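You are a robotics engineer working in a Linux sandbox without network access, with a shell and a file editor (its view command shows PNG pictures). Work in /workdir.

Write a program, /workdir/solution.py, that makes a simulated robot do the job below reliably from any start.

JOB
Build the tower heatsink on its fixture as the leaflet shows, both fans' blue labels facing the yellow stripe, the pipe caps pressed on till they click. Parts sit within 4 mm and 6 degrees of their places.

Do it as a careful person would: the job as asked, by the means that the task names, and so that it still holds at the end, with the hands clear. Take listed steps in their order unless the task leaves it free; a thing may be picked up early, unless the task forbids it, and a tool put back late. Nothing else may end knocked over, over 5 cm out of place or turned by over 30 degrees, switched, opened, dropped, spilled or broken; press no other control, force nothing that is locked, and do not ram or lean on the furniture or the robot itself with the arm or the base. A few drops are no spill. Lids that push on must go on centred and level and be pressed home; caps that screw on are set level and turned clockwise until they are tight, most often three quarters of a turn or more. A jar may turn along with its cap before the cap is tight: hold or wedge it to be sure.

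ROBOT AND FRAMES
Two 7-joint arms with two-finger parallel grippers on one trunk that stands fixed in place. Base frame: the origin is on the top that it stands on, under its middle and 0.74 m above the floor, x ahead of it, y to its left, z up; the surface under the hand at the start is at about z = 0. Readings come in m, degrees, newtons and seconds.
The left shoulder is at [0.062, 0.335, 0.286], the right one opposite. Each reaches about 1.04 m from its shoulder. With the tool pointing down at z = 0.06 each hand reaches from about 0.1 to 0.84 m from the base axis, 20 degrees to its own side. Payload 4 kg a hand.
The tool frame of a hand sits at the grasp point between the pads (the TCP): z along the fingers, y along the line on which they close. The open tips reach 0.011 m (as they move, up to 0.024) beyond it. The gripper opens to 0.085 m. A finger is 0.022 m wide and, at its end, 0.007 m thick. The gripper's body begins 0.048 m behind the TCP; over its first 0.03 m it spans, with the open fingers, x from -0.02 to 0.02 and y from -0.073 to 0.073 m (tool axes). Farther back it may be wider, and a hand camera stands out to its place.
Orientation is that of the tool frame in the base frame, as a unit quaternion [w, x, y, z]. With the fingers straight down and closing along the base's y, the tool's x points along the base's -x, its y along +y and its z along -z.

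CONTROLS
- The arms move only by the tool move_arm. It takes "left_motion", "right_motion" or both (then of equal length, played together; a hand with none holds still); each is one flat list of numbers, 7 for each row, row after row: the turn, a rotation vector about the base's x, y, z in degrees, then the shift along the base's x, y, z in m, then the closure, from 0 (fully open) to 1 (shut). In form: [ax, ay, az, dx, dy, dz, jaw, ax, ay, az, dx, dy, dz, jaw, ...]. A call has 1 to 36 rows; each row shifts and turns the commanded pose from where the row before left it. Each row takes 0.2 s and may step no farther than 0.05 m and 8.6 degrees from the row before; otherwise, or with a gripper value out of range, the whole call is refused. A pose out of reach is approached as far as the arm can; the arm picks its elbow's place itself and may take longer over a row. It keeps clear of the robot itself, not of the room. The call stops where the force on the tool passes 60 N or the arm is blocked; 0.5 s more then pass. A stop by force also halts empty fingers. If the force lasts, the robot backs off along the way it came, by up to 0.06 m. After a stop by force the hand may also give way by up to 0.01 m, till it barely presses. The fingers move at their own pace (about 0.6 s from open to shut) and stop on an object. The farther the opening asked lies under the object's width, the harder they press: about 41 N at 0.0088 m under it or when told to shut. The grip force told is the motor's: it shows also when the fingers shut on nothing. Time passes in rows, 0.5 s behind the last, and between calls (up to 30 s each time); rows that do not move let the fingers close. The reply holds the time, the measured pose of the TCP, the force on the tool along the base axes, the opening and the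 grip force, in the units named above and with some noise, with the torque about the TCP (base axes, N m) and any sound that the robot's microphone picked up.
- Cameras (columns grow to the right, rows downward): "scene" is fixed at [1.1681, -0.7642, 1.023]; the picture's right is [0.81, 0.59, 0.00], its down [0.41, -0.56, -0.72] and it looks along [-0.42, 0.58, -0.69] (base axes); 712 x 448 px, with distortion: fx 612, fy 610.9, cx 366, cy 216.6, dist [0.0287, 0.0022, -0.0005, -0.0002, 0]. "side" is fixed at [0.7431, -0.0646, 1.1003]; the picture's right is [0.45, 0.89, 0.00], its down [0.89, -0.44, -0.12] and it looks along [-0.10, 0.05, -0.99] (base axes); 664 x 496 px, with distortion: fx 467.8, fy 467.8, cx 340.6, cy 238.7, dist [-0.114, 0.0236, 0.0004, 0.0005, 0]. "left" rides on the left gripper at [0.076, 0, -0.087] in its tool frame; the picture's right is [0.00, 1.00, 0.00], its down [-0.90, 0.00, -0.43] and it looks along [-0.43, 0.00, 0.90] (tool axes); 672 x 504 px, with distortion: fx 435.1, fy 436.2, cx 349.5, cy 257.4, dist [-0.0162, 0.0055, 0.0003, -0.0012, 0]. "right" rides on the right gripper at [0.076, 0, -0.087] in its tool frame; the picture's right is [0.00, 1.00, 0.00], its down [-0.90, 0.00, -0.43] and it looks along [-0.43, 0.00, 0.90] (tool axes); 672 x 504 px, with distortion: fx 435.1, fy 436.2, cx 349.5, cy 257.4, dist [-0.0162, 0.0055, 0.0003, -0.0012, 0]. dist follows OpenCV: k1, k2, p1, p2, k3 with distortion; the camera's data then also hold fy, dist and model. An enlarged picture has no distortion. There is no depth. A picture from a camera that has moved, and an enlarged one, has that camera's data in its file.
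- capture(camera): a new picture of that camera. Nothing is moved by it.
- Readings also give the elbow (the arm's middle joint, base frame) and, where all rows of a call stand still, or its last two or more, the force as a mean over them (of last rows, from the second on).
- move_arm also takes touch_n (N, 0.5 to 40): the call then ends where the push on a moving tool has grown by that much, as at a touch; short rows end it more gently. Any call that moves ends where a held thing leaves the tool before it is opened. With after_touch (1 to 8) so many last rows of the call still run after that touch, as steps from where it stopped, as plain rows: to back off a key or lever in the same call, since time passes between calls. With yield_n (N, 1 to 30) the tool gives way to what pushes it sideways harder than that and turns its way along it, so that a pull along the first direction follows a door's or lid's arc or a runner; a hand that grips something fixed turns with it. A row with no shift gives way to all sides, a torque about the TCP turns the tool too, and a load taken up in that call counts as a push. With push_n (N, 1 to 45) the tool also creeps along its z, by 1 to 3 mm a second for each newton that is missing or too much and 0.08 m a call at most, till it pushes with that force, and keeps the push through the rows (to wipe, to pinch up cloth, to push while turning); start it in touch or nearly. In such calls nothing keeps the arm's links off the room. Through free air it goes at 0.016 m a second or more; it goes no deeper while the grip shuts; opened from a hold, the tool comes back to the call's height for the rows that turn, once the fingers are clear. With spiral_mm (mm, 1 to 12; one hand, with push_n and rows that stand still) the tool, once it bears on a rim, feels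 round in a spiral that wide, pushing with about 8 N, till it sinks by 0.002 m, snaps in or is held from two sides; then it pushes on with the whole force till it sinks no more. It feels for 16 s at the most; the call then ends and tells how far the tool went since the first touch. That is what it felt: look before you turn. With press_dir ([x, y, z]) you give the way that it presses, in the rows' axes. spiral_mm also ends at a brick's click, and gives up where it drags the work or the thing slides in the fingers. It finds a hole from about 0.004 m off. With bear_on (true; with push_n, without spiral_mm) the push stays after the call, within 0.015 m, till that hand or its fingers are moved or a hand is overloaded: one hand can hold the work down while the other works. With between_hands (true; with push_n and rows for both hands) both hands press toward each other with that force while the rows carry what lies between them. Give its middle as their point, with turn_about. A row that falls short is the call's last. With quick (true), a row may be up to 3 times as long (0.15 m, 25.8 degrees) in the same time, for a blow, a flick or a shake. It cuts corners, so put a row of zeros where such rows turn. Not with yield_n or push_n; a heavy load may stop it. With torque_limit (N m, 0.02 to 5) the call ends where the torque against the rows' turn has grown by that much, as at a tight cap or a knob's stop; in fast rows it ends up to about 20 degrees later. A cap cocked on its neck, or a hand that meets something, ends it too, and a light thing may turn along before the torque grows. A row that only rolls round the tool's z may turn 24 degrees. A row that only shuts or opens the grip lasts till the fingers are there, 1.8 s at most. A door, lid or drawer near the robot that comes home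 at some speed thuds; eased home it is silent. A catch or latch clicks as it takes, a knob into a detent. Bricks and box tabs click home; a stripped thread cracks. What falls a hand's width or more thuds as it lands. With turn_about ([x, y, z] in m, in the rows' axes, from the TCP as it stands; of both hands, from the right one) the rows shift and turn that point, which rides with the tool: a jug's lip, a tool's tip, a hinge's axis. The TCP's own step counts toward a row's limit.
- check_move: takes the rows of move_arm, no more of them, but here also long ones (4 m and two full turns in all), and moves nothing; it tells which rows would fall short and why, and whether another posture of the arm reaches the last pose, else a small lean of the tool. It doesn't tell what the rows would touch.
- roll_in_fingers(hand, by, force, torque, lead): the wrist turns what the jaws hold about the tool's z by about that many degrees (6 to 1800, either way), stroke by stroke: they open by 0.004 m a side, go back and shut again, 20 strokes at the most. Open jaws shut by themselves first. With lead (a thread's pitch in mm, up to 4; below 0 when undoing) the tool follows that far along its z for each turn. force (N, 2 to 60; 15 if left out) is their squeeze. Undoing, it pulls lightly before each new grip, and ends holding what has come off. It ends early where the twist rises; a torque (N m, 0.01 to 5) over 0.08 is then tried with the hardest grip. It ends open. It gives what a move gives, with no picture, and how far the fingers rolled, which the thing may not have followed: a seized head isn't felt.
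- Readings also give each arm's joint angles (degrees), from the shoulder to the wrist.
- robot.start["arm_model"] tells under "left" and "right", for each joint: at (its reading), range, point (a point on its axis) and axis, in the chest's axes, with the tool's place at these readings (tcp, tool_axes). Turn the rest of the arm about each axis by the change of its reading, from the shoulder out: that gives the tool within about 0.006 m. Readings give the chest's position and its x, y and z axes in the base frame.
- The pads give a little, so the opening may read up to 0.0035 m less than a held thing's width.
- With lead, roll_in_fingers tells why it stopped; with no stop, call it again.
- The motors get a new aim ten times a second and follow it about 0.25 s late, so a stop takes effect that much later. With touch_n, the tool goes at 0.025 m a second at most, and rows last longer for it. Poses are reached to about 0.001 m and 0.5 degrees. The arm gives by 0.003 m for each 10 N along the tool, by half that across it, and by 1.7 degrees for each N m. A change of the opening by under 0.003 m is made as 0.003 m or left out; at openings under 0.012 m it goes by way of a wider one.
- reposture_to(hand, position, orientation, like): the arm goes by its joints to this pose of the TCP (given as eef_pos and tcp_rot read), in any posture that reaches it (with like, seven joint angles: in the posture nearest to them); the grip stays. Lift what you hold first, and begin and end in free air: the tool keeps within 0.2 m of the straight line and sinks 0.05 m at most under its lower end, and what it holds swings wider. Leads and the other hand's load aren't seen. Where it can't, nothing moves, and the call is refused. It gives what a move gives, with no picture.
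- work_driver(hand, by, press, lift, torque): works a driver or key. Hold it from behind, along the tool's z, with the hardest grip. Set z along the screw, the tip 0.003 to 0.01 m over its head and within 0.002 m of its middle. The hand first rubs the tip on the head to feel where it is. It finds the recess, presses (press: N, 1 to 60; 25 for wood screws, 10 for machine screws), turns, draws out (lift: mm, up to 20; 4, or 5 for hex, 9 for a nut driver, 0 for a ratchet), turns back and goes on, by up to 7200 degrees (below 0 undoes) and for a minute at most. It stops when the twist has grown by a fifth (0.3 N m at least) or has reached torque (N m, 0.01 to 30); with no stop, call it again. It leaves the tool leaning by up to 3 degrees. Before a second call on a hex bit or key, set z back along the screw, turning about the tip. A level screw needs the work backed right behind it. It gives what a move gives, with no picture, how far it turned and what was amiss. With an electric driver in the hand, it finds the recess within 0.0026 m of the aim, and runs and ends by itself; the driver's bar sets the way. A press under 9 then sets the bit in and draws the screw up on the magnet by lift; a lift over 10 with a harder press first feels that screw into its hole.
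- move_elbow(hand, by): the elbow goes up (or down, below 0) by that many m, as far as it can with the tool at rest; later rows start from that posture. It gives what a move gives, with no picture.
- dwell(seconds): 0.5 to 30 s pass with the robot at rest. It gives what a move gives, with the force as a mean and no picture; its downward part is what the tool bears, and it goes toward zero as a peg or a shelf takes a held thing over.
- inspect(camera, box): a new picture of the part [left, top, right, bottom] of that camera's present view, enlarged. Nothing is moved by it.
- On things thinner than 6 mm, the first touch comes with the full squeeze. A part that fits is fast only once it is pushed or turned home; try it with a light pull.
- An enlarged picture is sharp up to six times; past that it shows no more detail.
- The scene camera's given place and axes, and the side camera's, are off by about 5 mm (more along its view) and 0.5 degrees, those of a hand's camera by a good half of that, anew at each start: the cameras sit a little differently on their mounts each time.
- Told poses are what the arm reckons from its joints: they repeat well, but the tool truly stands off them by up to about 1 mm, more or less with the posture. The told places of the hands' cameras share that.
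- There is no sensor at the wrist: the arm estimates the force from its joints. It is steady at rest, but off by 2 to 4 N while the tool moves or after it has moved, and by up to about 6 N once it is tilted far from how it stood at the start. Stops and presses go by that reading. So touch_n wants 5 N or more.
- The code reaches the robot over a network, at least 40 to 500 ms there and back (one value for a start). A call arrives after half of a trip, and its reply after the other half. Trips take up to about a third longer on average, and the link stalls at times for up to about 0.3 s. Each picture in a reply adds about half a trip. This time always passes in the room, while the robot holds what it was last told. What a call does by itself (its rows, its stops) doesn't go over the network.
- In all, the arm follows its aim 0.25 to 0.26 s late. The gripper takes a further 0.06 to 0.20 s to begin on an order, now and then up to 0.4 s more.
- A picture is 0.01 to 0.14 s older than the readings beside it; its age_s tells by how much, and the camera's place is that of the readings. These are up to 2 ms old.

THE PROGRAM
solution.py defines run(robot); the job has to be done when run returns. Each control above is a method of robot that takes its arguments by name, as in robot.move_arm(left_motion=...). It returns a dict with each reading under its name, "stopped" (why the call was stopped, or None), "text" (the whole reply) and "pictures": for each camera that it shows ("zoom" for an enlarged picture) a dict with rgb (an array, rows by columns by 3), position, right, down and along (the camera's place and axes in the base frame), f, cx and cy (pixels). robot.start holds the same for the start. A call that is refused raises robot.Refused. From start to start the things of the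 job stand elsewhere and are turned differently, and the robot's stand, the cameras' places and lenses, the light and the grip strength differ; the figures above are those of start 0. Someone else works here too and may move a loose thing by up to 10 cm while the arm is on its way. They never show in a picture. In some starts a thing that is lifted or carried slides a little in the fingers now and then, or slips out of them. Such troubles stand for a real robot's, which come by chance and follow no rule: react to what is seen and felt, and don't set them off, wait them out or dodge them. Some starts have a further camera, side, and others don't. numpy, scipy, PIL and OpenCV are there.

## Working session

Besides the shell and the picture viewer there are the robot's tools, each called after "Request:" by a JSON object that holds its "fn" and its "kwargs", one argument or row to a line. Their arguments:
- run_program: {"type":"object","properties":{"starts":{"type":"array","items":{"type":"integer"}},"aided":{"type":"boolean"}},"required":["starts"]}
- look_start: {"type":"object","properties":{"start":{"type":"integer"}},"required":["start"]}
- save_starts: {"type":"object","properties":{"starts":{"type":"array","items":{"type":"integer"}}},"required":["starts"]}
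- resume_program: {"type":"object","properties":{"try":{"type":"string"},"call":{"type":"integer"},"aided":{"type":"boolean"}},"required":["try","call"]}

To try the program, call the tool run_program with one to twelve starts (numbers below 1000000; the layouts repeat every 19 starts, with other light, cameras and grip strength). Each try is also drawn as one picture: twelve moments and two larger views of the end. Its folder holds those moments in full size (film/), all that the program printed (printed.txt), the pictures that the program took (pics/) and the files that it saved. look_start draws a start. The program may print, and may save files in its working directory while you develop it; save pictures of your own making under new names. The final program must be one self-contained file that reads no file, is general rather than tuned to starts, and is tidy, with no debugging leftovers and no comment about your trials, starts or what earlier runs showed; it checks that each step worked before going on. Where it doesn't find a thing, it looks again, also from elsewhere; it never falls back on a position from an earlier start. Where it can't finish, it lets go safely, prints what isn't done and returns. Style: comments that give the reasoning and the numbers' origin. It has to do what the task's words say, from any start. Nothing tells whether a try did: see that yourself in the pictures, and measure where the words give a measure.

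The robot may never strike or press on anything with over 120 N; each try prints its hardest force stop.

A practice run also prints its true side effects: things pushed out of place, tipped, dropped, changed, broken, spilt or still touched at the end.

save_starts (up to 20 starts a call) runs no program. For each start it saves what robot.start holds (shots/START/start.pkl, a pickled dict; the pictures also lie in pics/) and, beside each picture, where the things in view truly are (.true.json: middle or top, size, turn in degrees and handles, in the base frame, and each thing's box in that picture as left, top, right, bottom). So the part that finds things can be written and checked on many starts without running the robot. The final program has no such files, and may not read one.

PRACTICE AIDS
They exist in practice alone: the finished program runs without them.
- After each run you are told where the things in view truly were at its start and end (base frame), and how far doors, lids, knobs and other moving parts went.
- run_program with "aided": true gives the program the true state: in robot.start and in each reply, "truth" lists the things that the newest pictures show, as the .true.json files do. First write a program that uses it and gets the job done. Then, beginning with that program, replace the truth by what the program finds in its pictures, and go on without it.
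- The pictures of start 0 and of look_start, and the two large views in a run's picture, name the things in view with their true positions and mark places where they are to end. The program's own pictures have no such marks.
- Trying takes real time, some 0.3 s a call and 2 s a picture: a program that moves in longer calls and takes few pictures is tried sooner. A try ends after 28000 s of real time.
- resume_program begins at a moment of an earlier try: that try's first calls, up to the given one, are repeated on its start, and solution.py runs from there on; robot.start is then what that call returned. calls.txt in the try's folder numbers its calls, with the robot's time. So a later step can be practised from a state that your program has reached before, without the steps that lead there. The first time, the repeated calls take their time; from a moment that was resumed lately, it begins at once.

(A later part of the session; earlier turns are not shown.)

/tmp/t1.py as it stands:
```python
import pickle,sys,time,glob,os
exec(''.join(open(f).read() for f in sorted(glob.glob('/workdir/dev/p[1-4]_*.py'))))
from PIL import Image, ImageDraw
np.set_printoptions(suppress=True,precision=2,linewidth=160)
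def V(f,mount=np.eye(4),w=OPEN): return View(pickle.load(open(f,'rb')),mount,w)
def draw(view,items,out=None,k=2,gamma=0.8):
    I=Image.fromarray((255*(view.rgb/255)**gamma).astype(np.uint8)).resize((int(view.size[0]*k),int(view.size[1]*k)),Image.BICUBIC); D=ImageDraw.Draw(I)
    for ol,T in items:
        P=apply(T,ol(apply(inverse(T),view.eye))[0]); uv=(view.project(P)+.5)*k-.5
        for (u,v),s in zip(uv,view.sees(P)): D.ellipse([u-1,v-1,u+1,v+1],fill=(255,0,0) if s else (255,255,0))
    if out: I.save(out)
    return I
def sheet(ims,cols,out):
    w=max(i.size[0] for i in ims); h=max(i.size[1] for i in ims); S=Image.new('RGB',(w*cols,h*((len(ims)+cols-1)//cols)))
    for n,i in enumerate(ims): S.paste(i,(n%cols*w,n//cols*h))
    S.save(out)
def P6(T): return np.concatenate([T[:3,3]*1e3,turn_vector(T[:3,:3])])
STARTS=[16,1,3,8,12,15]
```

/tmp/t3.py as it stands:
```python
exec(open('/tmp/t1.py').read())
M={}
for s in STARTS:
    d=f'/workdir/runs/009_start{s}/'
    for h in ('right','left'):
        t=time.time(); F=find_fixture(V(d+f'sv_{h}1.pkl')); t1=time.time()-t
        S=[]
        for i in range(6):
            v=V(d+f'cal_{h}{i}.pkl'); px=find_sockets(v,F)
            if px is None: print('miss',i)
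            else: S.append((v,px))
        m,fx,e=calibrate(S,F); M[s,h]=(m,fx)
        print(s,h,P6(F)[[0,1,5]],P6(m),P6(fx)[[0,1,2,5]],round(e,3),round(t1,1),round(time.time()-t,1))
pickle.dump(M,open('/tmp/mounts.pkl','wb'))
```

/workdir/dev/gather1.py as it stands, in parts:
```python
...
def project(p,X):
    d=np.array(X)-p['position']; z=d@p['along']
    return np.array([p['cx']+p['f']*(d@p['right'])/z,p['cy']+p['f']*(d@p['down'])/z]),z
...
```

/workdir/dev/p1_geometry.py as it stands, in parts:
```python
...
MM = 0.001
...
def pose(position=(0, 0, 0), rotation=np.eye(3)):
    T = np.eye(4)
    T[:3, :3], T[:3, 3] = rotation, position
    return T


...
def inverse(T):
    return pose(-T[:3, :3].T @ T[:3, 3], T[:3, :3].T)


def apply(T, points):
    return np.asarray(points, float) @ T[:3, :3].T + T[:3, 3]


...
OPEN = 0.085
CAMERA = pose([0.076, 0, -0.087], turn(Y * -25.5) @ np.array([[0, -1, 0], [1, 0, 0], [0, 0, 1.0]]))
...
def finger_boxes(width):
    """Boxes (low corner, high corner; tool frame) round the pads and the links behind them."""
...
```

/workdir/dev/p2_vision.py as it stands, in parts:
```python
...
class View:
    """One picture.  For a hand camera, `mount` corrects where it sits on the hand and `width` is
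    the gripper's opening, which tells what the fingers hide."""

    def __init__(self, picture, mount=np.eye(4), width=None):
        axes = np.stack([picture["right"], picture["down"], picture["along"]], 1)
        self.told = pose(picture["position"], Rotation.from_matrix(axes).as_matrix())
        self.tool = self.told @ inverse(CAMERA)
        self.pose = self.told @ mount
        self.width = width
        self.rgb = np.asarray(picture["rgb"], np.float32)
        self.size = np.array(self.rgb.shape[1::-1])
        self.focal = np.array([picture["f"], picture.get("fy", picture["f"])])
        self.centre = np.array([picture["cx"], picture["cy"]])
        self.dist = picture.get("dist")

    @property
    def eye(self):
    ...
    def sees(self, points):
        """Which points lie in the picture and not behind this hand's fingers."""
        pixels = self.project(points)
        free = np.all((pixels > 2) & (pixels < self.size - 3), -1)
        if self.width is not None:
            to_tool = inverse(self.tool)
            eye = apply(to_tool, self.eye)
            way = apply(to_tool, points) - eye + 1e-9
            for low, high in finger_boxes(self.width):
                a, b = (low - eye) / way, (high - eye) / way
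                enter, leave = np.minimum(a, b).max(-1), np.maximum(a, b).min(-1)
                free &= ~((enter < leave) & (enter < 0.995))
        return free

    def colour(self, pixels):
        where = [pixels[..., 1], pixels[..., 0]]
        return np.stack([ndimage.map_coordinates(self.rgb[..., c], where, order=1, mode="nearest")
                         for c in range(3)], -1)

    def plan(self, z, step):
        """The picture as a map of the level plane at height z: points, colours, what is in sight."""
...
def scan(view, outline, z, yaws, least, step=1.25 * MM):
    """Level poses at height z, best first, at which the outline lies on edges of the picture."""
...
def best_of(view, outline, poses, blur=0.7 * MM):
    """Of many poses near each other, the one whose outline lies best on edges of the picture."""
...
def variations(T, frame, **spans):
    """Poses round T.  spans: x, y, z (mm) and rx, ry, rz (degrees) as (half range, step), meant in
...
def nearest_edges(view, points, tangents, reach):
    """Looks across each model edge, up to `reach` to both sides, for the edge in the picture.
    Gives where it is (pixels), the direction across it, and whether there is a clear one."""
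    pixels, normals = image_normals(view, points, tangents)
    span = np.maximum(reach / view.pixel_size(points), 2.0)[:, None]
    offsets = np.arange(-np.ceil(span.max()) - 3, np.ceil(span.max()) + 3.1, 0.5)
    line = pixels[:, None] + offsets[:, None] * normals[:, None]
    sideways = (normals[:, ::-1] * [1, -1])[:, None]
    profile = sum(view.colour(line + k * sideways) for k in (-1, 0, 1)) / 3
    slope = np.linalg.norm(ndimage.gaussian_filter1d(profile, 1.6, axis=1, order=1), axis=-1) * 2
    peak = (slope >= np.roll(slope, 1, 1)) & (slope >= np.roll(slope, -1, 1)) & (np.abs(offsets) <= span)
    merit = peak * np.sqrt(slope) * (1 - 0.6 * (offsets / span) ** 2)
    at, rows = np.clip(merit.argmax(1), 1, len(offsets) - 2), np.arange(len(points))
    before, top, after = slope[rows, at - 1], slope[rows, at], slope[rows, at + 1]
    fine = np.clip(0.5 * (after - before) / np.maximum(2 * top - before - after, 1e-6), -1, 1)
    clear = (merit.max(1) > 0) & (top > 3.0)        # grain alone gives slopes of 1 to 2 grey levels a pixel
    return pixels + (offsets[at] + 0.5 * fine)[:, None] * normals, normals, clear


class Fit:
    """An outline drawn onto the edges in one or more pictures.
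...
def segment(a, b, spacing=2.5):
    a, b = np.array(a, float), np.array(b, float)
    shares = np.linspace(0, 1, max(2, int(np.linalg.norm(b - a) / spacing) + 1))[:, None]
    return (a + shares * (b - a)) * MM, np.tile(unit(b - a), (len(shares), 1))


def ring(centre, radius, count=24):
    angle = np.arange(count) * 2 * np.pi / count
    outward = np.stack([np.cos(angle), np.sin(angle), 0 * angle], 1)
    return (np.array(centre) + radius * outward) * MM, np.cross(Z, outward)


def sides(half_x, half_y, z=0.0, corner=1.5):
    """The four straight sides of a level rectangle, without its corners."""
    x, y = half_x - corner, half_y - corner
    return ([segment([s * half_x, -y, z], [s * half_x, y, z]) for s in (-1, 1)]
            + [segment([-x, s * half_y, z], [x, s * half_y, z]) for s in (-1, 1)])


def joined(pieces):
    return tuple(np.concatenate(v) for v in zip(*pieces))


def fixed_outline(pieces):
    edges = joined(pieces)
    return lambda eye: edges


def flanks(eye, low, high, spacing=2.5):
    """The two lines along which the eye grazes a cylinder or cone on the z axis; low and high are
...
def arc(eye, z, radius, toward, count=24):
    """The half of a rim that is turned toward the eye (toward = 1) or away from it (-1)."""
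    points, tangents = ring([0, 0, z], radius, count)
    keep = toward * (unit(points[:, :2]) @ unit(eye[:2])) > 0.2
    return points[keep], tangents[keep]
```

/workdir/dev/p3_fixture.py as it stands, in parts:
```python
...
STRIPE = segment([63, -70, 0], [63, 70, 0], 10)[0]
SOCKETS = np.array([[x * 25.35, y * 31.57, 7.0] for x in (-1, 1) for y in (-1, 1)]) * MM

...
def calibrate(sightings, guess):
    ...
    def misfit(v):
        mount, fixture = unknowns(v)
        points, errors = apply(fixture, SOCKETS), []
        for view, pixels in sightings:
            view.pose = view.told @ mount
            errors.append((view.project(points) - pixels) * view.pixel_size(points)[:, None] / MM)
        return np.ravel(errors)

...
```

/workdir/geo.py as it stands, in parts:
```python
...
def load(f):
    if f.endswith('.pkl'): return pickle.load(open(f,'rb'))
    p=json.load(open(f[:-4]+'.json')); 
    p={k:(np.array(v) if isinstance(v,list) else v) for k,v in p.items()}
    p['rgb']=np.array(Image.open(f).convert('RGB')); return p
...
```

View /tmp/m.png

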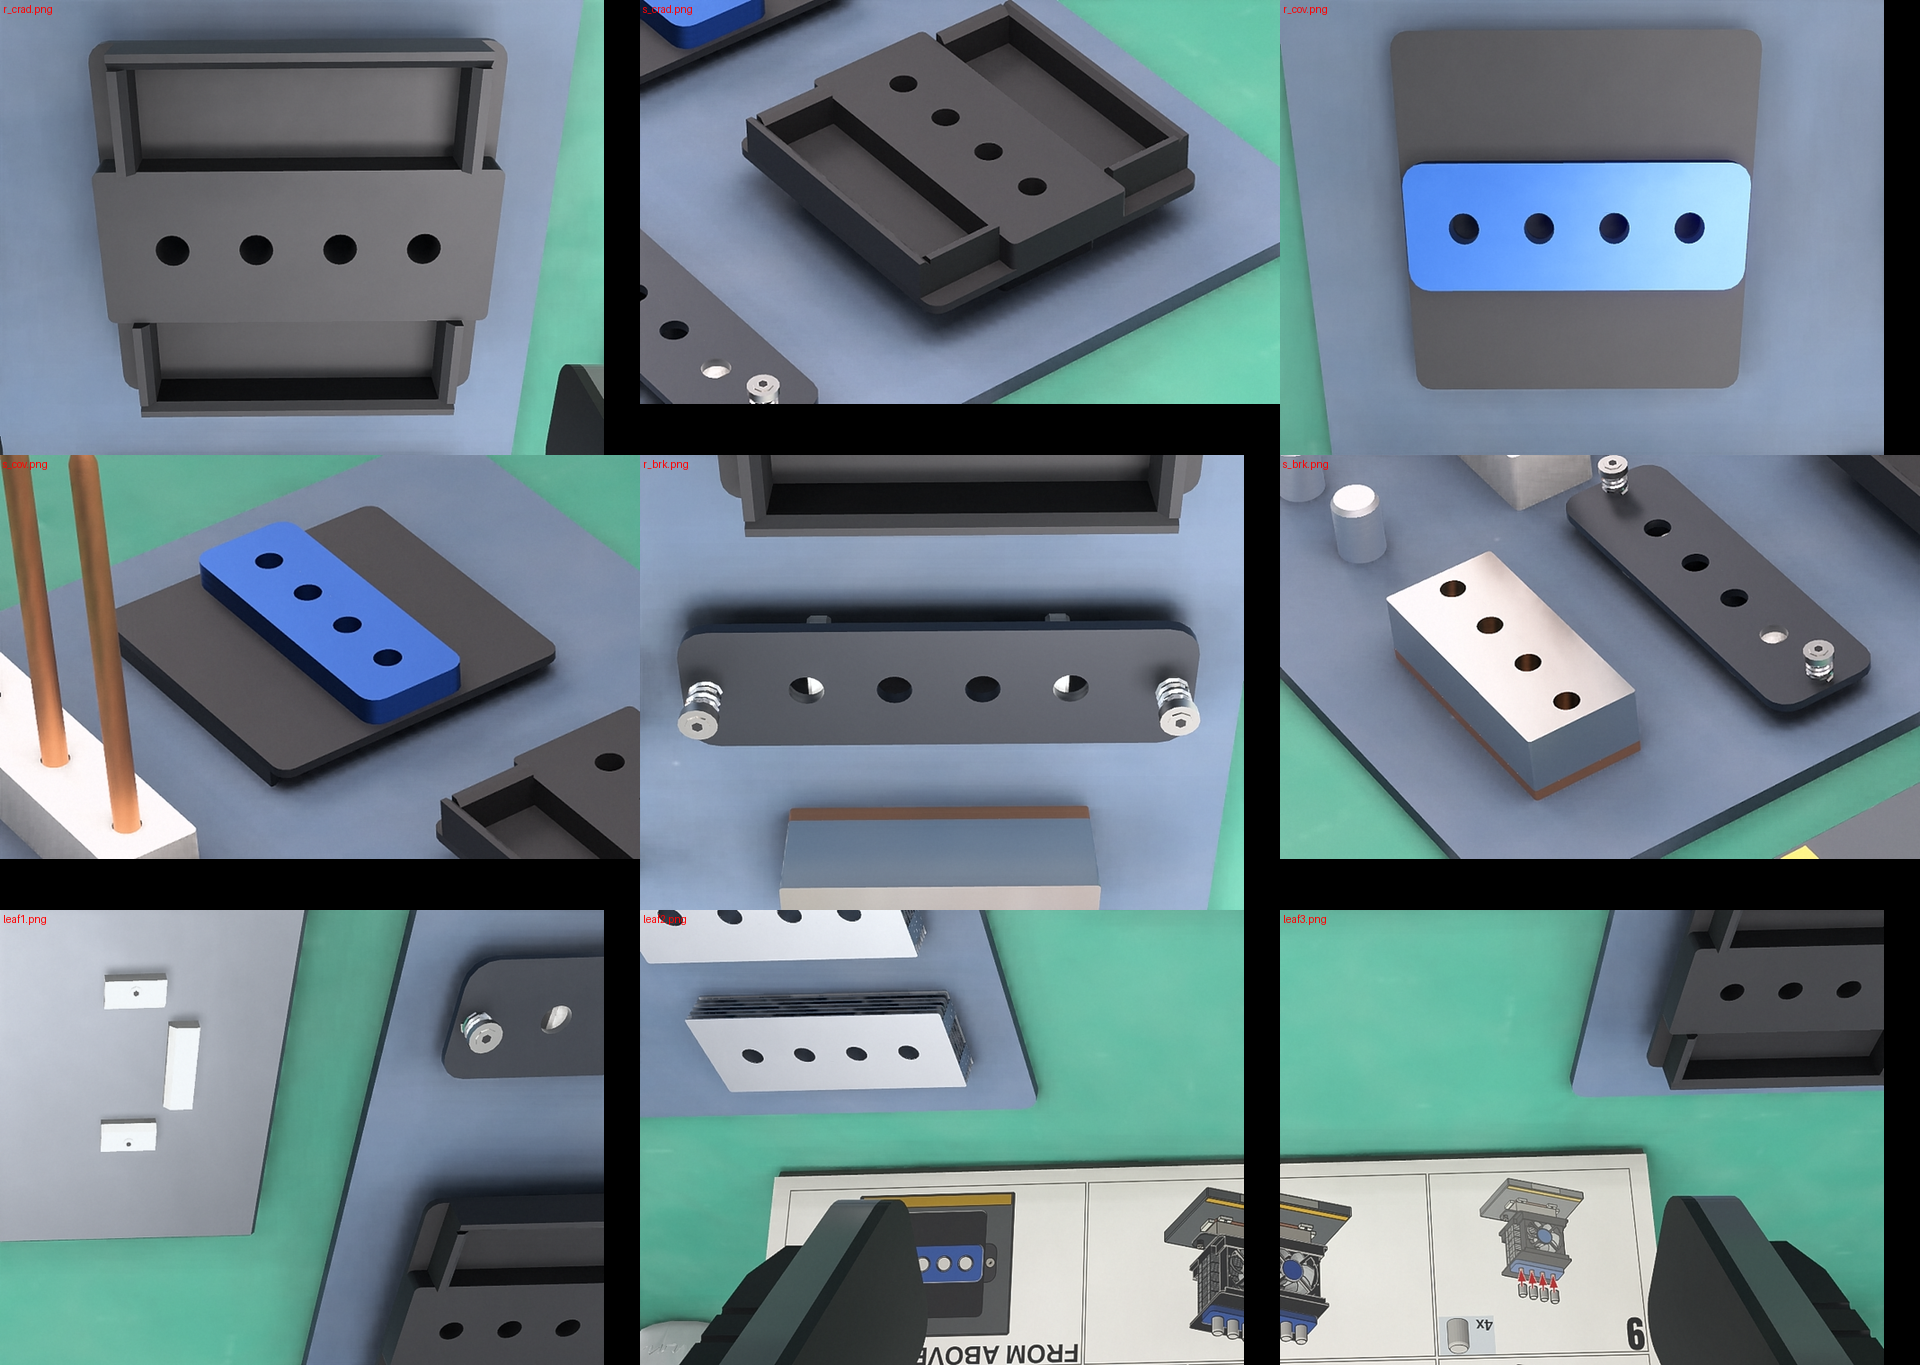

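```bash
cd /workdir; cat > /tmp/t6.py <<'E'
exec(open('/tmp/t1.py').read())
M=pickle.load(open('/tmp/mounts.pkl','rb'))
def plane(v,o,a,b,ha,hb,res=0.15,grid=10,gamma=.7):
    i,j=np.meshgrid(np.arange(-hb,hb,res),np.arange(-ha,ha,res),indexing='ij')
    P=o+(j[...,None]*a-i[...,None]*b)*MM
    im=(255*(v.colour(v.project(P))/255)**gamma).astype(np.uint8)
    for k in range(-100,101,grid):
        r=int(round((k+hb)/res)); c=int(round((k+ha)/res))
        if 0<=r<im.shape[0]: im[r,::5]=(255,0,0)
        if 0<=c<im.shape[1]: im[::5,c]=(255,0,0)
    return Image.fromarray(im)
d='/workdir/runs/009_start3/'
v=V(d+'fan0.pkl',M[3,'left'][0]); c=np.array([0.62-.0021,0.35-.0012,0.0864])
a=plane(v,c+[.0125,0,-.04],Y,Z,46,46); b=plane(v,c,Y,-X,46,46)
v=V(d+'pipes.pkl',M[3,'right'][0]); e=plane(v,np.array([.569,-.33,.148]),Y,Z,23,23,.075,5)
v=V(d+'cradle.pkl',M[3,'right'][0]); f=plane(v,np.array([.4436,-.1902,.036]),X,Y,60,60,.2)
sheet([a,b,e,f],2,'/tmp/m.png')
E
python3 /tmp/t6.py
```

```text
(no output)
```

View /tmp/m.png

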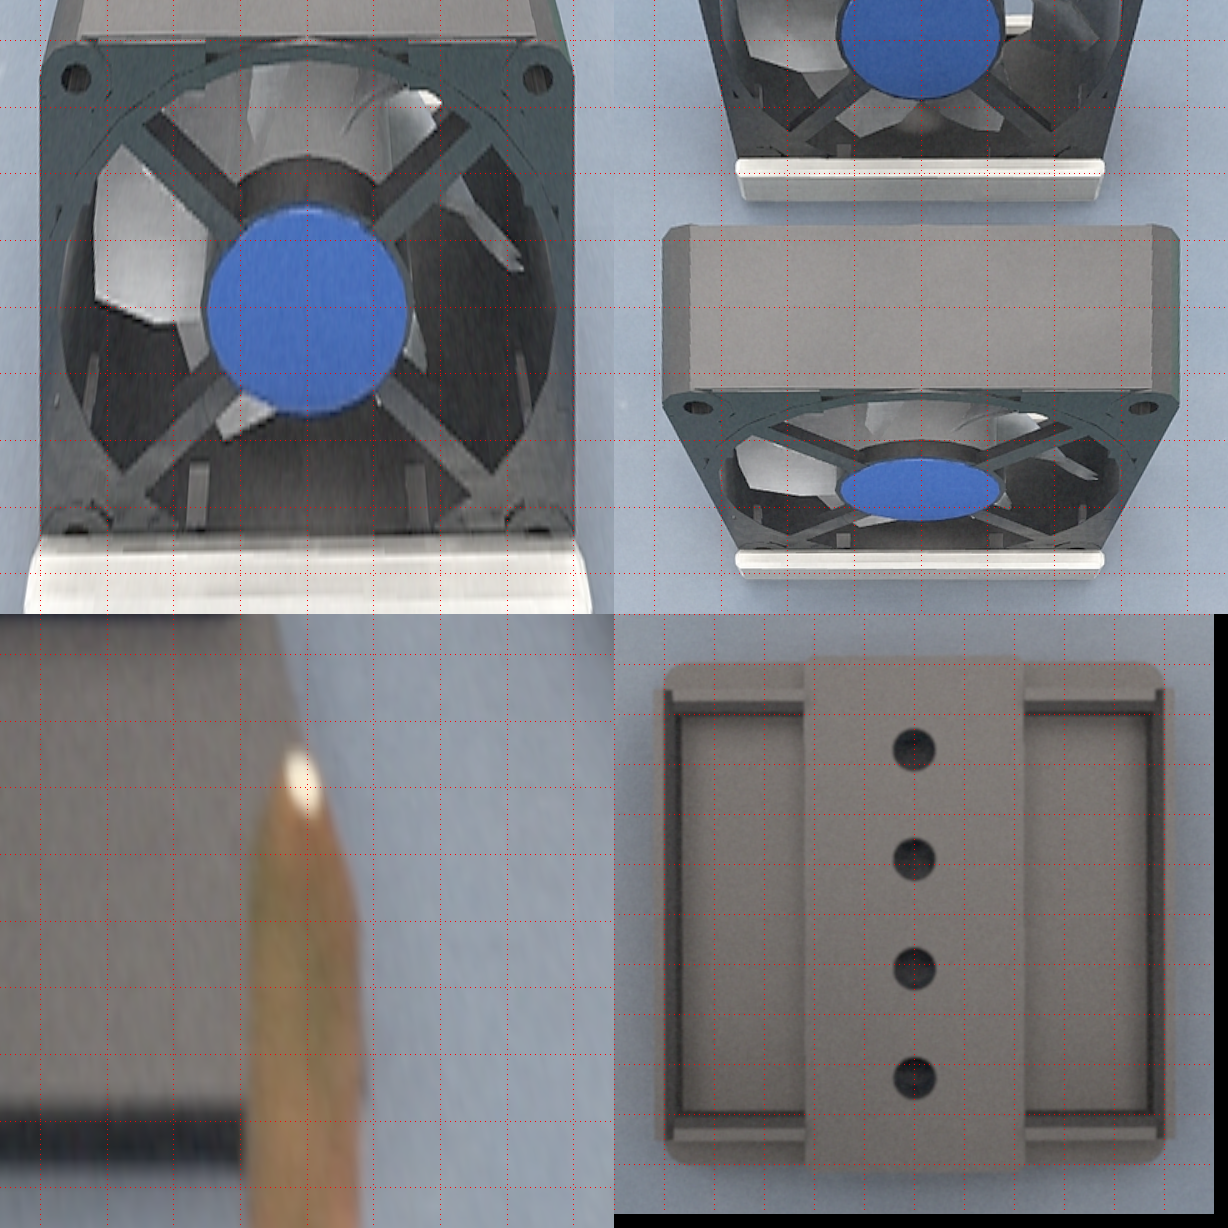

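```bash
cd /workdir; python3 - <<'E'
s=open('dev/p2_vision.py').read()
s=s.replace('''    profile = sum(view.colour(line + k * sideways) for k in (-1, 0, 1)) / 3
''','''    profile = sum(view.colour(line + k * sideways) for k in (-1, 0, 1)) / 3
    # Blur acts on the light, not on its gamma-coded value; left coded, bright faces seem too large.
    light = (profile / 255) ** 2.2
    profile = 255 / 2.2 * light / (light.mean((1, 2), keepdims=True) + 1e-4) ** (1.2 / 2.2)
''')
s=s.replace('''    """One picture.  For a hand camera, `mount` corrects where it sits on the hand and `width` is
    the gripper's opening, which tells what the fingers hide."""

    def __init__(self, picture, mount=np.eye(4), width=None):
        axes = np.stack([picture["right"], picture["down"], picture["along"]], 1)
        self.told = pose(picture["position"], Rotation.from_matrix(axes).as_matrix())
        self.tool = self.told @ inverse(CAMERA)
        self.pose = self.told @ mount
''','''    """A picture of a hand's camera, taken with the TCP at `tcp`.  `mount` corrects where the camera
    sits on the hand; `width` is the gripper's opening, which tells what the fingers hide."""

    def __init__(self, picture, tcp, mount, width):
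        # The camera's axes come with one more decimal than the tool's quaternion.
        axes = np.stack([picture["right"], picture["down"], picture["along"]], 1)
        self.tool = pose(tcp, Rotation.from_matrix(axes).as_matrix() @ CAMERA[:3, :3].T)
        self.pose = self.tool @ CAMERA @ mount
''')
s=s.replace('''        free = np.all((pixels > 2) & (pixels < self.size - 3), -1)
        if self.width is not None:
            to_tool = inverse(self.tool)
            eye = apply(to_tool, self.eye)
            way = apply(to_tool, points) - eye + 1e-9
            for low, high in finger_boxes(self.width):
                a, b = (low - eye) / way, (high - eye) / way
                enter, leave = np.minimum(a, b).max(-1), np.maximum(a, b).min(-1)
                free &= ~((enter < leave) & (enter < 0.995))
''','''        free = np.all((pixels > 2) & (pixels < self.size - 3), -1)
        to_tool = inverse(self.tool)
        eye = apply(to_tool, self.eye)
        way = apply(to_tool, points) - eye + 1e-9
        for low, high in finger_boxes(self.width):
            a, b = (low - eye) / way, (high - eye) / way
            enter, leave = np.minimum(a, b).max(-1), np.maximum(a, b).min(-1)
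            free &= ~((enter < leave) & (enter < 0.995))
''')
open('dev/p2_vision.py','w').write(s)
s=open('dev/p3_fixture.py').read()
s=s.replace("view.pose = view.told @ mount","view.pose = view.tool @ CAMERA @ mount").replace("x * 25.35, y * 31.57","x * 25.3, y * 31.5")
open('dev/p3_fixture.py','w').write(s)
s=open('/tmp/t1.py').read()
s=s.replace("def V(f,mount=np.eye(4),w=OPEN): return View(pickle.load(open(f,'rb')),mount,w)","""def V(f,mount=np.eye(4),w=OPEN):
    p=pickle.load(open(f,'rb'))
    if 'tcp' in p: return View(p,p['tcp'],p['mount'],p['width'])
    v=View(p,np.zeros(3),np.eye(4),w); return View(p,p['position']-v.eye,mount,w)""")
open('/tmp/t1.py','w').write(s)
E
cat > dev/p4_parts.py <<'E'


# ------------------------------------------------------------------ the parts
# A part's frame has its origin in the middle of its top, y along its row of holes and z up; a
# fan's x points out of its label.  The sizes (mm) were measured on the parts.

HOLES = (-33, -11, 11, 33)
MAT = 0.006


def holes(radius=4.4):
    return [ring([0, y, 0], radius) for y in HOLES]


def pipe_outline(eye):
    return joined([ring([0, 0, 0], 1.1, 12), arc(eye, -151, 3.9, 1, 32)]
                  + flanks(eye, (-9.5, 4), (-1, 1.4), 1.2) + flanks(eye, (-149, 4), (-11, 4), 4))


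def cap_outline(eye):
    return joined([ring([0, 0, 0], 6.8, 32), arc(eye, -20.5, 8, 1, 32)] + flanks(eye, (-19, 8), (-3, 8), 1.5))


def on_face(side, y, z, radius, count):
    """A circle on one of a fan's two faces."""
    points, tangents = (v[:, [2, 0, 1]] for v in ring([y, z, side * 12.5], radius, count))
    return points, tangents


def fan_outline(eye):
    pieces = [segment([s * 12.5, -33, 0], [s * 12.5, 33, 0]) for s in (-1, 1)]
    pieces += [segment([-11, s * 40, -4.3], [11, s * 40, -4.3], 1.5) for s in (-1, 1)]
    if abs(eye[0]) > 0.03:
        side = np.sign(eye[0])
        pieces += [segment([side * 12.5, s * 40, -8], [side * 12.5, s * 40, -68]) for s in (-1, 1)]
        pieces += [on_face(side, 0, -40, 15, 32)] + [on_face(side, s * 34.6, -5.4, 2.2, 8) for s in (-1, 1)]
    return joined(pieces)


def is_blue(colour):
    return colour[2] > 1.6 * colour[0] and colour[2] > 1.25 * colour[1]


def copper(colours):
    """0 to 1: how much redder than blue a colour is.  All else on the bench is grey, green or blue."""
    r, g, b = np.moveaxis(colours, -1, 0)
    return np.clip(4 * np.minimum(r - b, 2 * (r - 0.8 * g)) / (r + b + 20), 0, 1)


class Kind:
    """A sort of part.
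    half: half its size in x and y; height: its top above what it stands on;
    seat: its top above the fixture's top once it is built in (the lowest one of its sort);
    shade: a test of its top's colour against the picture's middle grey."""

    def __init__(self, name, outline, half, height, seat, shade=None):
        self.name, self.outline, self.shade = name, outline, shade
        self.half, self.height, self.seat = np.array(half) * MM, height * MM, seat * MM
        self.round = half[0] < 10

    def top_colour(self, view, T):
        spots = np.array([[x, y, 0] for x in (-0.6, 0.6) for y in (-0.55, 0, 0.55)]) * [*self.half, 0]
        spots[:, 0] = np.clip(spots[:, 0], -0.01, 0.01)
        return np.median(view.colour(view.project(apply(T, spots))), 0)

    def looks_right(self, view, T):
        return self.shade is None or self.shade(self.top_colour(view, T), np.median(view.rgb))


BASE = Kind("base block", fixed_outline(sides(19, 42) + holes(4.1)), (19, 42), 24, 24,
            lambda top, grey: not is_blue(top))
PIPE = Kind("heat pipe", pipe_outline, (4, 4), 152, 156)
BRACKET = Kind("spring bracket", fixed_outline(sides(19, 64, corner=10) + holes()), (19, 64), 4, 28)
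CRADLE = Kind("fan cradle", fixed_outline(sides(22, 52)[:2] + sides(22, 52, corner=3)[2:] + holes()
                                          + [segment([s * 52, -44, 1], [s * 52, 44, 1], 4) for s in (-1, 1)]),
              (52, 52), 28, 56, lambda top, grey: top.mean() < 1.15 * grey and not is_blue(top))
FIN = Kind("fin pack", fixed_outline(sides(22, 52) + holes(4.3)), (22, 52), 14, 70,
           lambda top, grey: top.mean() > grey and not is_blue(top))
FAN = Kind("fan", fan_outline, (12.5, 40), 80, 126, lambda top, grey: top.mean() < 1.4 * grey and not is_blue(top))
COVER = Kind("top cover", fixed_outline(sides(18, 50, corner=8) + holes()), (52, 52), 18, 138,
             lambda top, grey: is_blue(top))
CAP = Kind("pipe cap", cap_outline, (8, 8), 21, 159, lambda top, grey: np.ptp(top) < 0.25 * top.max())


def pipe_candidates(view):
    """Places where a copper streak rises from the bench as a standing pipe would."""
    points, _, seen = view.plan(MAT, 2 * MM)
    redness = ndimage.gaussian_filter(copper(view.rgb), 1.5)
    score = np.zeros(seen.shape)
    heights = np.arange(0.036, 0.152, 0.008)
    for z in heights:
        pixels = view.project(points + z * Z)
        score += ndimage.map_coordinates(redness, [pixels[..., 1], pixels[..., 0]], order=1) / len(heights)
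    peaks = np.argwhere((score == ndimage.maximum_filter(score, 15)) & (score > 0.5))
    return [pose(points[cell] + PIPE.height * Z) for cell in sorted(map(tuple, peaks), key=lambda c: -score[c])]


def fit_standing(kind, view, guess, span):
    """Fits a part that stands upright within `span` mm of the guess."""
    step = max(0.7, span / 8)
    spins = {} if kind.round else {"rz": (span / 2, span / 8)}
    near = best_of(view, kind.outline, variations(guess, guess, x=(span, step), y=(span, step), **spins))
    return Fit([view], kind.outline, near, [3, 3, 0, 0, 0, 0 if kind.round else 3])


def find_standing(kind, view):
    """Fits of all parts of this kind that stand in the picture, best first."""
    if kind is PIPE:
        guesses = pipe_candidates(view)
    else:
        z = MAT + kind.height + (0.008 if kind is BRACKET else 0)       # the bracket lies on two rails
        guesses = scan(view, kind.outline, z, [0] if kind.round else np.arange(0, 180, 3), 0.25)
    guesses = [T for T in guesses[:40] if kind.looks_right(view, T)]
    return sorted((fit_standing(kind, view, T, 4) for T in guesses[:12]), key=lambda fit: -fit.support)
E
python3 /tmp/t3.py | cut -c1-120; cat > /tmp/t7.py <<'E'
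exec(open('/tmp/t1.py').read())
M=pickle.load(open('/tmp/mounts.pkl','rb'))
for kind,h in [(BASE,'right'),(PIPE,'right'),(BRACKET,'right'),(CRADLE,'right'),(COVER,'right'),(CAP,'right'),(FIN,'left'),(FAN,'left')]:
    for s in STARTS:
        d=f'/workdir/runs/009_start{s}/'; T=[t for t in pickle.load(open(d+'truth.pkl','rb')) if t['name'].endswith(kind.name)]
        C=np.array([t['centre'][:2] for t in T])
        if kind is CAP: C=C+np.array([[0,.04*k] for k in range(4)])
        v=V(d+f'sv_{h}0.pkl',M[s,h][0]); t=time.time(); F=find_standing(kind,v); t=time.time()-t
        good=[];bad=[]
        for f in F:
            e=np.linalg.norm(C-f.pose[:2,3],axis=1).min()*1e3
            (good if e<6 else bad).append(f'{f.support:.2f}/{f.shown:.1f}'+(f'({e:.1f},{kind.top_colour(v,f.pose).mean()/np.median(v.rgb):.1f})' if e<6 else ''))
        print(kind.name,s,f'{t:.1f}s',len(good),'of',len(C),*good,'| bad',*bad[:4])
E
python3 /tmp/t7.py
```

```text
16 right [501.4  -51.06   0.26] [0.44 0.84 3.24 0.21 0.06 0.21] [500.21 -50.45  17.48   0.11] 0.075 0.6 0.9
16 left [501.81 -52.48   0.16] [ 0.63 -0.26  4.61 -0.07 -0.32 -0.01] [501.53 -50.37  18.13   0.06] 0.059 0.6 0.9
1 right [503.67 -49.84  -0.2 ] [-0.48  2.59  1.43 -0.2   0.11  0.09] [499.65 -49.93  18.21  -0.01] 0.073 0.5 0.9
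1 left [500.94 -50.63  -0.17] [ 2.9   0.45  0.97 -0.05 -0.3  -0.3 ] [499.56 -51.76  17.84   0.11] 0.087 0.5 0.9
3 right [546.88   2.28   0.25] [ 0.17 -0.4  -2.84  0.21  0.01  0.17] [548.97  -0.16  17.7    0.08] 0.086 0.5 0.9
3 left [548.3   -2.48  -0.06] [-1.74 -1.8   5.14 -0.   -0.   -0.01] [548.73  -1.11  18.33  -0.02] 0.09 0.5 0.8
8 right [498.48 -48.8    0.  ] [ 4.19 -3.27  2.18 -0.17 -0.34  0.06] [500.26 -50.3   18.    -0.07] 0.113 0.5 0.8
8 left [504.3  -46.17   0.16] [ 2.35  1.56  1.95 -0.03  0.08  0.04] [501.21 -49.37  17.91   0.16] 0.176 0.5 0.8
12 right [556.65   0.88   0.22] [ 0.36  3.99  2.45 -0.2   0.18  0.3 ] [549.4   -0.69  17.79  -0.11] 0.058 0.5 0.8
12 left [550.08  -2.04   0.11] [-0.5   1.44 -2.52  0.05 -0.12 -0.13] [548.69  -1.38  18.64   0.13] 0.133 0.5 0.9
15 right [499.96 -48.63  -0.06] [ 0.3  -1.5  -0.36  0.12 -0.03  0.03] [501.22 -50.6   17.56   0.01] 0.101 0.5 0.9
15 left [499.15 -52.99   0.3 ] [-1.18 -1.98 -4.88  0.1  -0.07  0.1 ] [502.09 -51.3   18.53   0.01] 0.209 0.5 0.9
base block 16 1.4s 1 of 1 0.85/1.0(1.9,1.6) | bad 0.73/1.0 0.70/1.0 0.59/1.0 0.58/1.0
base block 1 1.4s 1 of 1 0.76/1.0(0.7,1.6) | bad 0.70/1.0 0.65/1.0 0.59/1.0 0.58/1.0
base block 3 1.5s 1 of 1 0.90/1.0(1.0,1.7) | bad 0.71/1.0 0.70/1.0 0.68/1.0 0.63/1.0
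base block 8 1.5s 1 of 1 1.00/1.0(0.5,2.0) | bad 0.79/1.0 0.72/1.0 0.66/1.0 0.64/1.0
base block 12 1.5s 1 of 1 1.00/1.0(0.9,1.7) | bad 0.81/1.0 0.75/1.0 0.66/1.0 0.65/1.0
base block 15 1.4s 1 of 1 0.91/1.0(2.3,1.9) | bad 0.63/1.0 0.61/1.0 0.58/1.0 0.58/1.0
heat pipe 16 0.4s 3 of 4 0.89/1.0(4.3,1.6) 0.80/1.0(2.0,1.0) 0.80/1.0(1.9,0.8) | bad 0.77/1.0
heat pipe 1 0.4s 4 of 4 0.90/1.0(3.6,1.6) 0.79/1.0(1.5,1.1) 0.75/1.0(0.6,0.7) 0.72/1.0(5.3,1.6) | bad
heat pipe 3 0.4s 4 of 4 0.90/1.0(2.2,1.1) 0.85/1.0(3.1,1.0) 0.81/1.0(0.6,1.0) 0.80/1.0(0.3,1.0) | bad
heat pipe 8 0.5s 4 of 4 0.95/1.0(1.0,1.2) 0.89/1.0(0.3,1.0) 0.71/1.0(3.0,0.6) 0.71/1.0(0.4,1.0) | bad 0.29/1.0 0.13/1.0
heat pipe 12 0.4s 4 of 4 0.85/1.0(3.3,1.0) 0.79/1.0(0.8,1.0) 0.78/1.0(1.1,1.0) 0.71/1.0(4.1,1.0) | bad
heat pipe 15 0.4s 4 of 4 0.90/1.0(3.6,1.8) 0.84/1.0(2.1,0.8) 0.77/1.0(5.2,1.6) 0.71/1.0(2.2,1.0) | bad
spring bracket 16 1.3s 1 of 1 0.97/1.0(1.9,1.3) | bad 0.77/1.0 0.77/1.0 0.57/1.0 0.56/0.8
spring bracket 1 1.3s 1 of 1 0.97/1.0(0.5,1.3) | bad 0.79/1.0 0.79/1.0 0.67/0.5 0.66/0.7
spring bracket 3 1.3s 1 of 1 0.95/1.0(0.8,1.4) | bad 0.80/1.0 0.77/1.0 0.67/1.0 0.62/1.0
spring bracket 8 1.3s 1 of 1 0.97/1.0(0.6,1.4) | bad 0.80/1.0 0.79/1.0 0.71/0.7 0.66/1.0
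spring bracket 12 1.3s 1 of 1 0.94/1.0(0.9,1.4) | bad 0.81/1.0 0.78/1.0 0.65/1.0 0.64/1.0
spring bracket 15 1.3s 1 of 1 0.97/1.0(2.2,1.4) | bad 0.79/1.0 0.78/1.0 0.65/1.0 0.61/1.0
fan cradle 16 1.6s 1 of 1 1.00/1.0(2.1,0.8) | bad 0.72/1.0 0.72/1.0 0.54/1.0 0.47/1.0
fan cradle 1 1.6s 1 of 1 1.00/1.0(0.4,0.8) | bad 0.72/1.0 0.69/1.0 0.55/1.0 0.45/1.0
fan cradle 3 1.7s 1 of 1 0.86/1.0(0.6,0.9) | bad 0.69/0.9 0.66/1.0 0.46/1.0 0.46/1.0
fan cradle 8 1.6s 1 of 1 1.00/1.0(0.9,0.8) | bad 0.74/1.0 0.72/1.0 0.53/1.0 0.51/1.0
fan cradle 12 1.5s 1 of 1 0.88/1.0(0.8,0.9) | bad 0.68/1.0 0.67/0.9 0.50/1.0 0.43/1.0
fan cradle 15 1.6s 1 of 1 0.99/1.0(2.4,0.9) | bad 0.71/1.0 0.69/1.0 0.52/1.0 0.49/1.0
top cover 16 0.9s 1 of 1 1.00/0.8(2.0,1.0) | bad 0.92/0.6 0.76/1.0 0.54/1.0
top cover 1 1.0s 1 of 1 1.00/0.8(0.7,1.0) | bad 0.92/0.5 0.76/1.0 0.51/1.0
top cover 3 1.2s 1 of 1 1.00/1.0(0.3,1.1) | bad 0.75/1.0 0.72/1.0 0.54/1.0 0.52/1.0
top cover 8 0.9s 1 of 1 1.00/0.7(0.8,1.0) | bad 0.91/0.5 0.77/0.9 0.55/1.0
top cover 12 1.0s 1 of 1 1.00/1.0(0.7,1.1) | bad 0.73/1.0 0.73/1.0 0.53/1.0 0.52/1.0
top cover 15 0.9s 1 of 1 1.00/0.7(2.4,1.0) | bad 0.91/0.5 0.74/1.0 0.49/1.0
pipe cap 16 1.0s 4 of 4 0.66/1.0(2.3,1.6) 0.62/1.0(2.0,1.6) 0.60/1.0(2.0,1.6) 0.54/1.0(2.1,1.6) | bad 0.56/1.0 0.53/1.0 0.47/1.0 0.46/1.0
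pipe cap 1 1.0s 4 of 4 0.65/1.0(0.8,1.6) 0.59/1.0(0.4,1.6) 0.57/1.0(0.8,1.6) 0.54/1.0(0.8,1.6) | bad 0.50/1.0 0.49/1.0 0.47/1.0 0.43/1.0
pipe cap 3 1.1s 4 of 4 0.56/1.0(0.6,1.6) 0.54/1.0(0.5,1.5) 0.51/1.0(0.6,1.5) 0.49/1.0(0.6,1.5) | bad 0.49/1.0 0.37/1.0 0.34/1.0 0.34/1.0
pipe cap 8 1.0s 4 of 4 0.66/1.0(1.1,1.7) 0.60/1.0(0.7,1.8) 0.59/1.0(0.8,1.7) 0.56/1.0(0.7,1.8) | bad 0.59/1.0 0.47/1.0 0.44/1.0 0.44/1.0
pipe cap 12 1.0s 4 of 4 0.66/1.0(1.2,1.6) 0.59/1.0(1.2,1.6) 0.58/1.0(1.2,1.5) 0.56/1.0(1.0,1.6) | bad 0.51/1.0 0.47/1.0 0.43/1.0 0.41/1.0
pipe cap 15 1.0s 4 of 4 0.65/1.0(2.4,1.7) 0.53/1.0(2.2,1.7) 0.53/1.0(2.5,1.7) 0.51/1.0(2.2,1.7) | bad 0.54/1.0 0.53/1.0 0.51/1.0 0.50/1.0
fin pack 16 1.5s 5 of 5 1.00/1.0(1.3,1.8) 0.98/1.0(0.7,1.8) 0.96/0.6(1.3,1.8) 0.89/1.0(1.7,1.8) 0.87/0.8(1.2,1.8) | bad 0.74/1.0 0.71/1.0 0.68/1.0 0.67/1.0
fin pack 1 1.3s 5 of 5 0.99/0.7(3.0,1.9) 0.98/1.0(2.4,1.9) 0.97/1.0(2.1,1.9) 0.93/1.0(2.8,2.0) 0.91/1.0(2.6,1.9) | bad 0.76/0.9 0.70/0.9 0.70/1.0 0.70/1.0
fin pack 3 1.4s 5 of 5 0.99/1.0(1.6,1.7) 0.95/1.0(1.6,1.7) 0.93/1.0(1.9,1.7) 0.90/1.0(1.7,1.7) 0.88/1.0(1.7,1.7) | bad 0.75/1.0 0.73/1.0 0.72/1.0 0.69/1.0
fin pack 8 1.4s 5 of 5 1.00/1.0(3.2,2.3) 1.00/1.0(2.1,2.3) 1.00/0.7(3.2,2.1) 0.94/0.8(2.9,2.2) 0.94/1.0(3.8,2.3) | bad 0.76/1.0 0.74/0.9 0.71/1.0 0.70/1.0
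fin pack 12 1.4s 5 of 5 0.98/1.0(1.5,1.8) 0.92/1.0(2.6,1.8) 0.91/1.0(2.8,1.8) 0.88/1.0(1.9,1.8) 0.85/1.0(2.1,1.8) | bad 0.83/0.8 0.71/1.0 0.68/1.0 0.67/1.0
fin pack 15 1.6s 5 of 5 1.00/1.0(3.2,2.1) 1.00/0.7(2.0,2.1) 1.00/1.0(2.5,2.1) 0.97/1.0(3.4,2.1) 0.95/0.8(3.1,2.1) | bad 0.79/0.9 0.74/1.0 0.72/1.0 0.71/1.0
fan 16 1.3s 2 of 2 1.00/1.0(1.2,1.0) 0.81/1.0(1.4,1.1) | bad 0.69/1.0 0.43/1.0 0.42/1.0 0.35/1.0
fan 1 1.2s 2 of 2 1.00/1.0(2.2,1.1) 0.72/1.0(2.4,1.1) | bad 0.65/1.0 0.44/0.9 0.44/1.0 0.43/1.0
fan 3 1.3s 2 of 2 0.99/1.0(1.6,1.0) 0.81/1.0(1.5,1.0) | bad 0.76/1.0 0.48/1.0 0.39/1.0 0.37/1.0
fan 8 1.3s 2 of 2 0.93/1.0(2.8,1.0) 0.81/1.0(3.1,1.1) | bad 0.68/1.0 0.48/1.0 0.43/0.7 0.42/0.8
fan 12 1.3s 2 of 2 0.75/1.0(1.4,1.0) 0.69/1.0(1.8,1.0) | bad 0.65/1.0 0.40/1.0 0.38/1.0 0.37/1.0
fan 15 1.4s 2 of 2 0.96/1.0(2.8,1.1) 0.84/1.0(3.3,1.2) | bad 0.68/1.0 0.52/1.0 0.39/1.0 0.39/0.8
```

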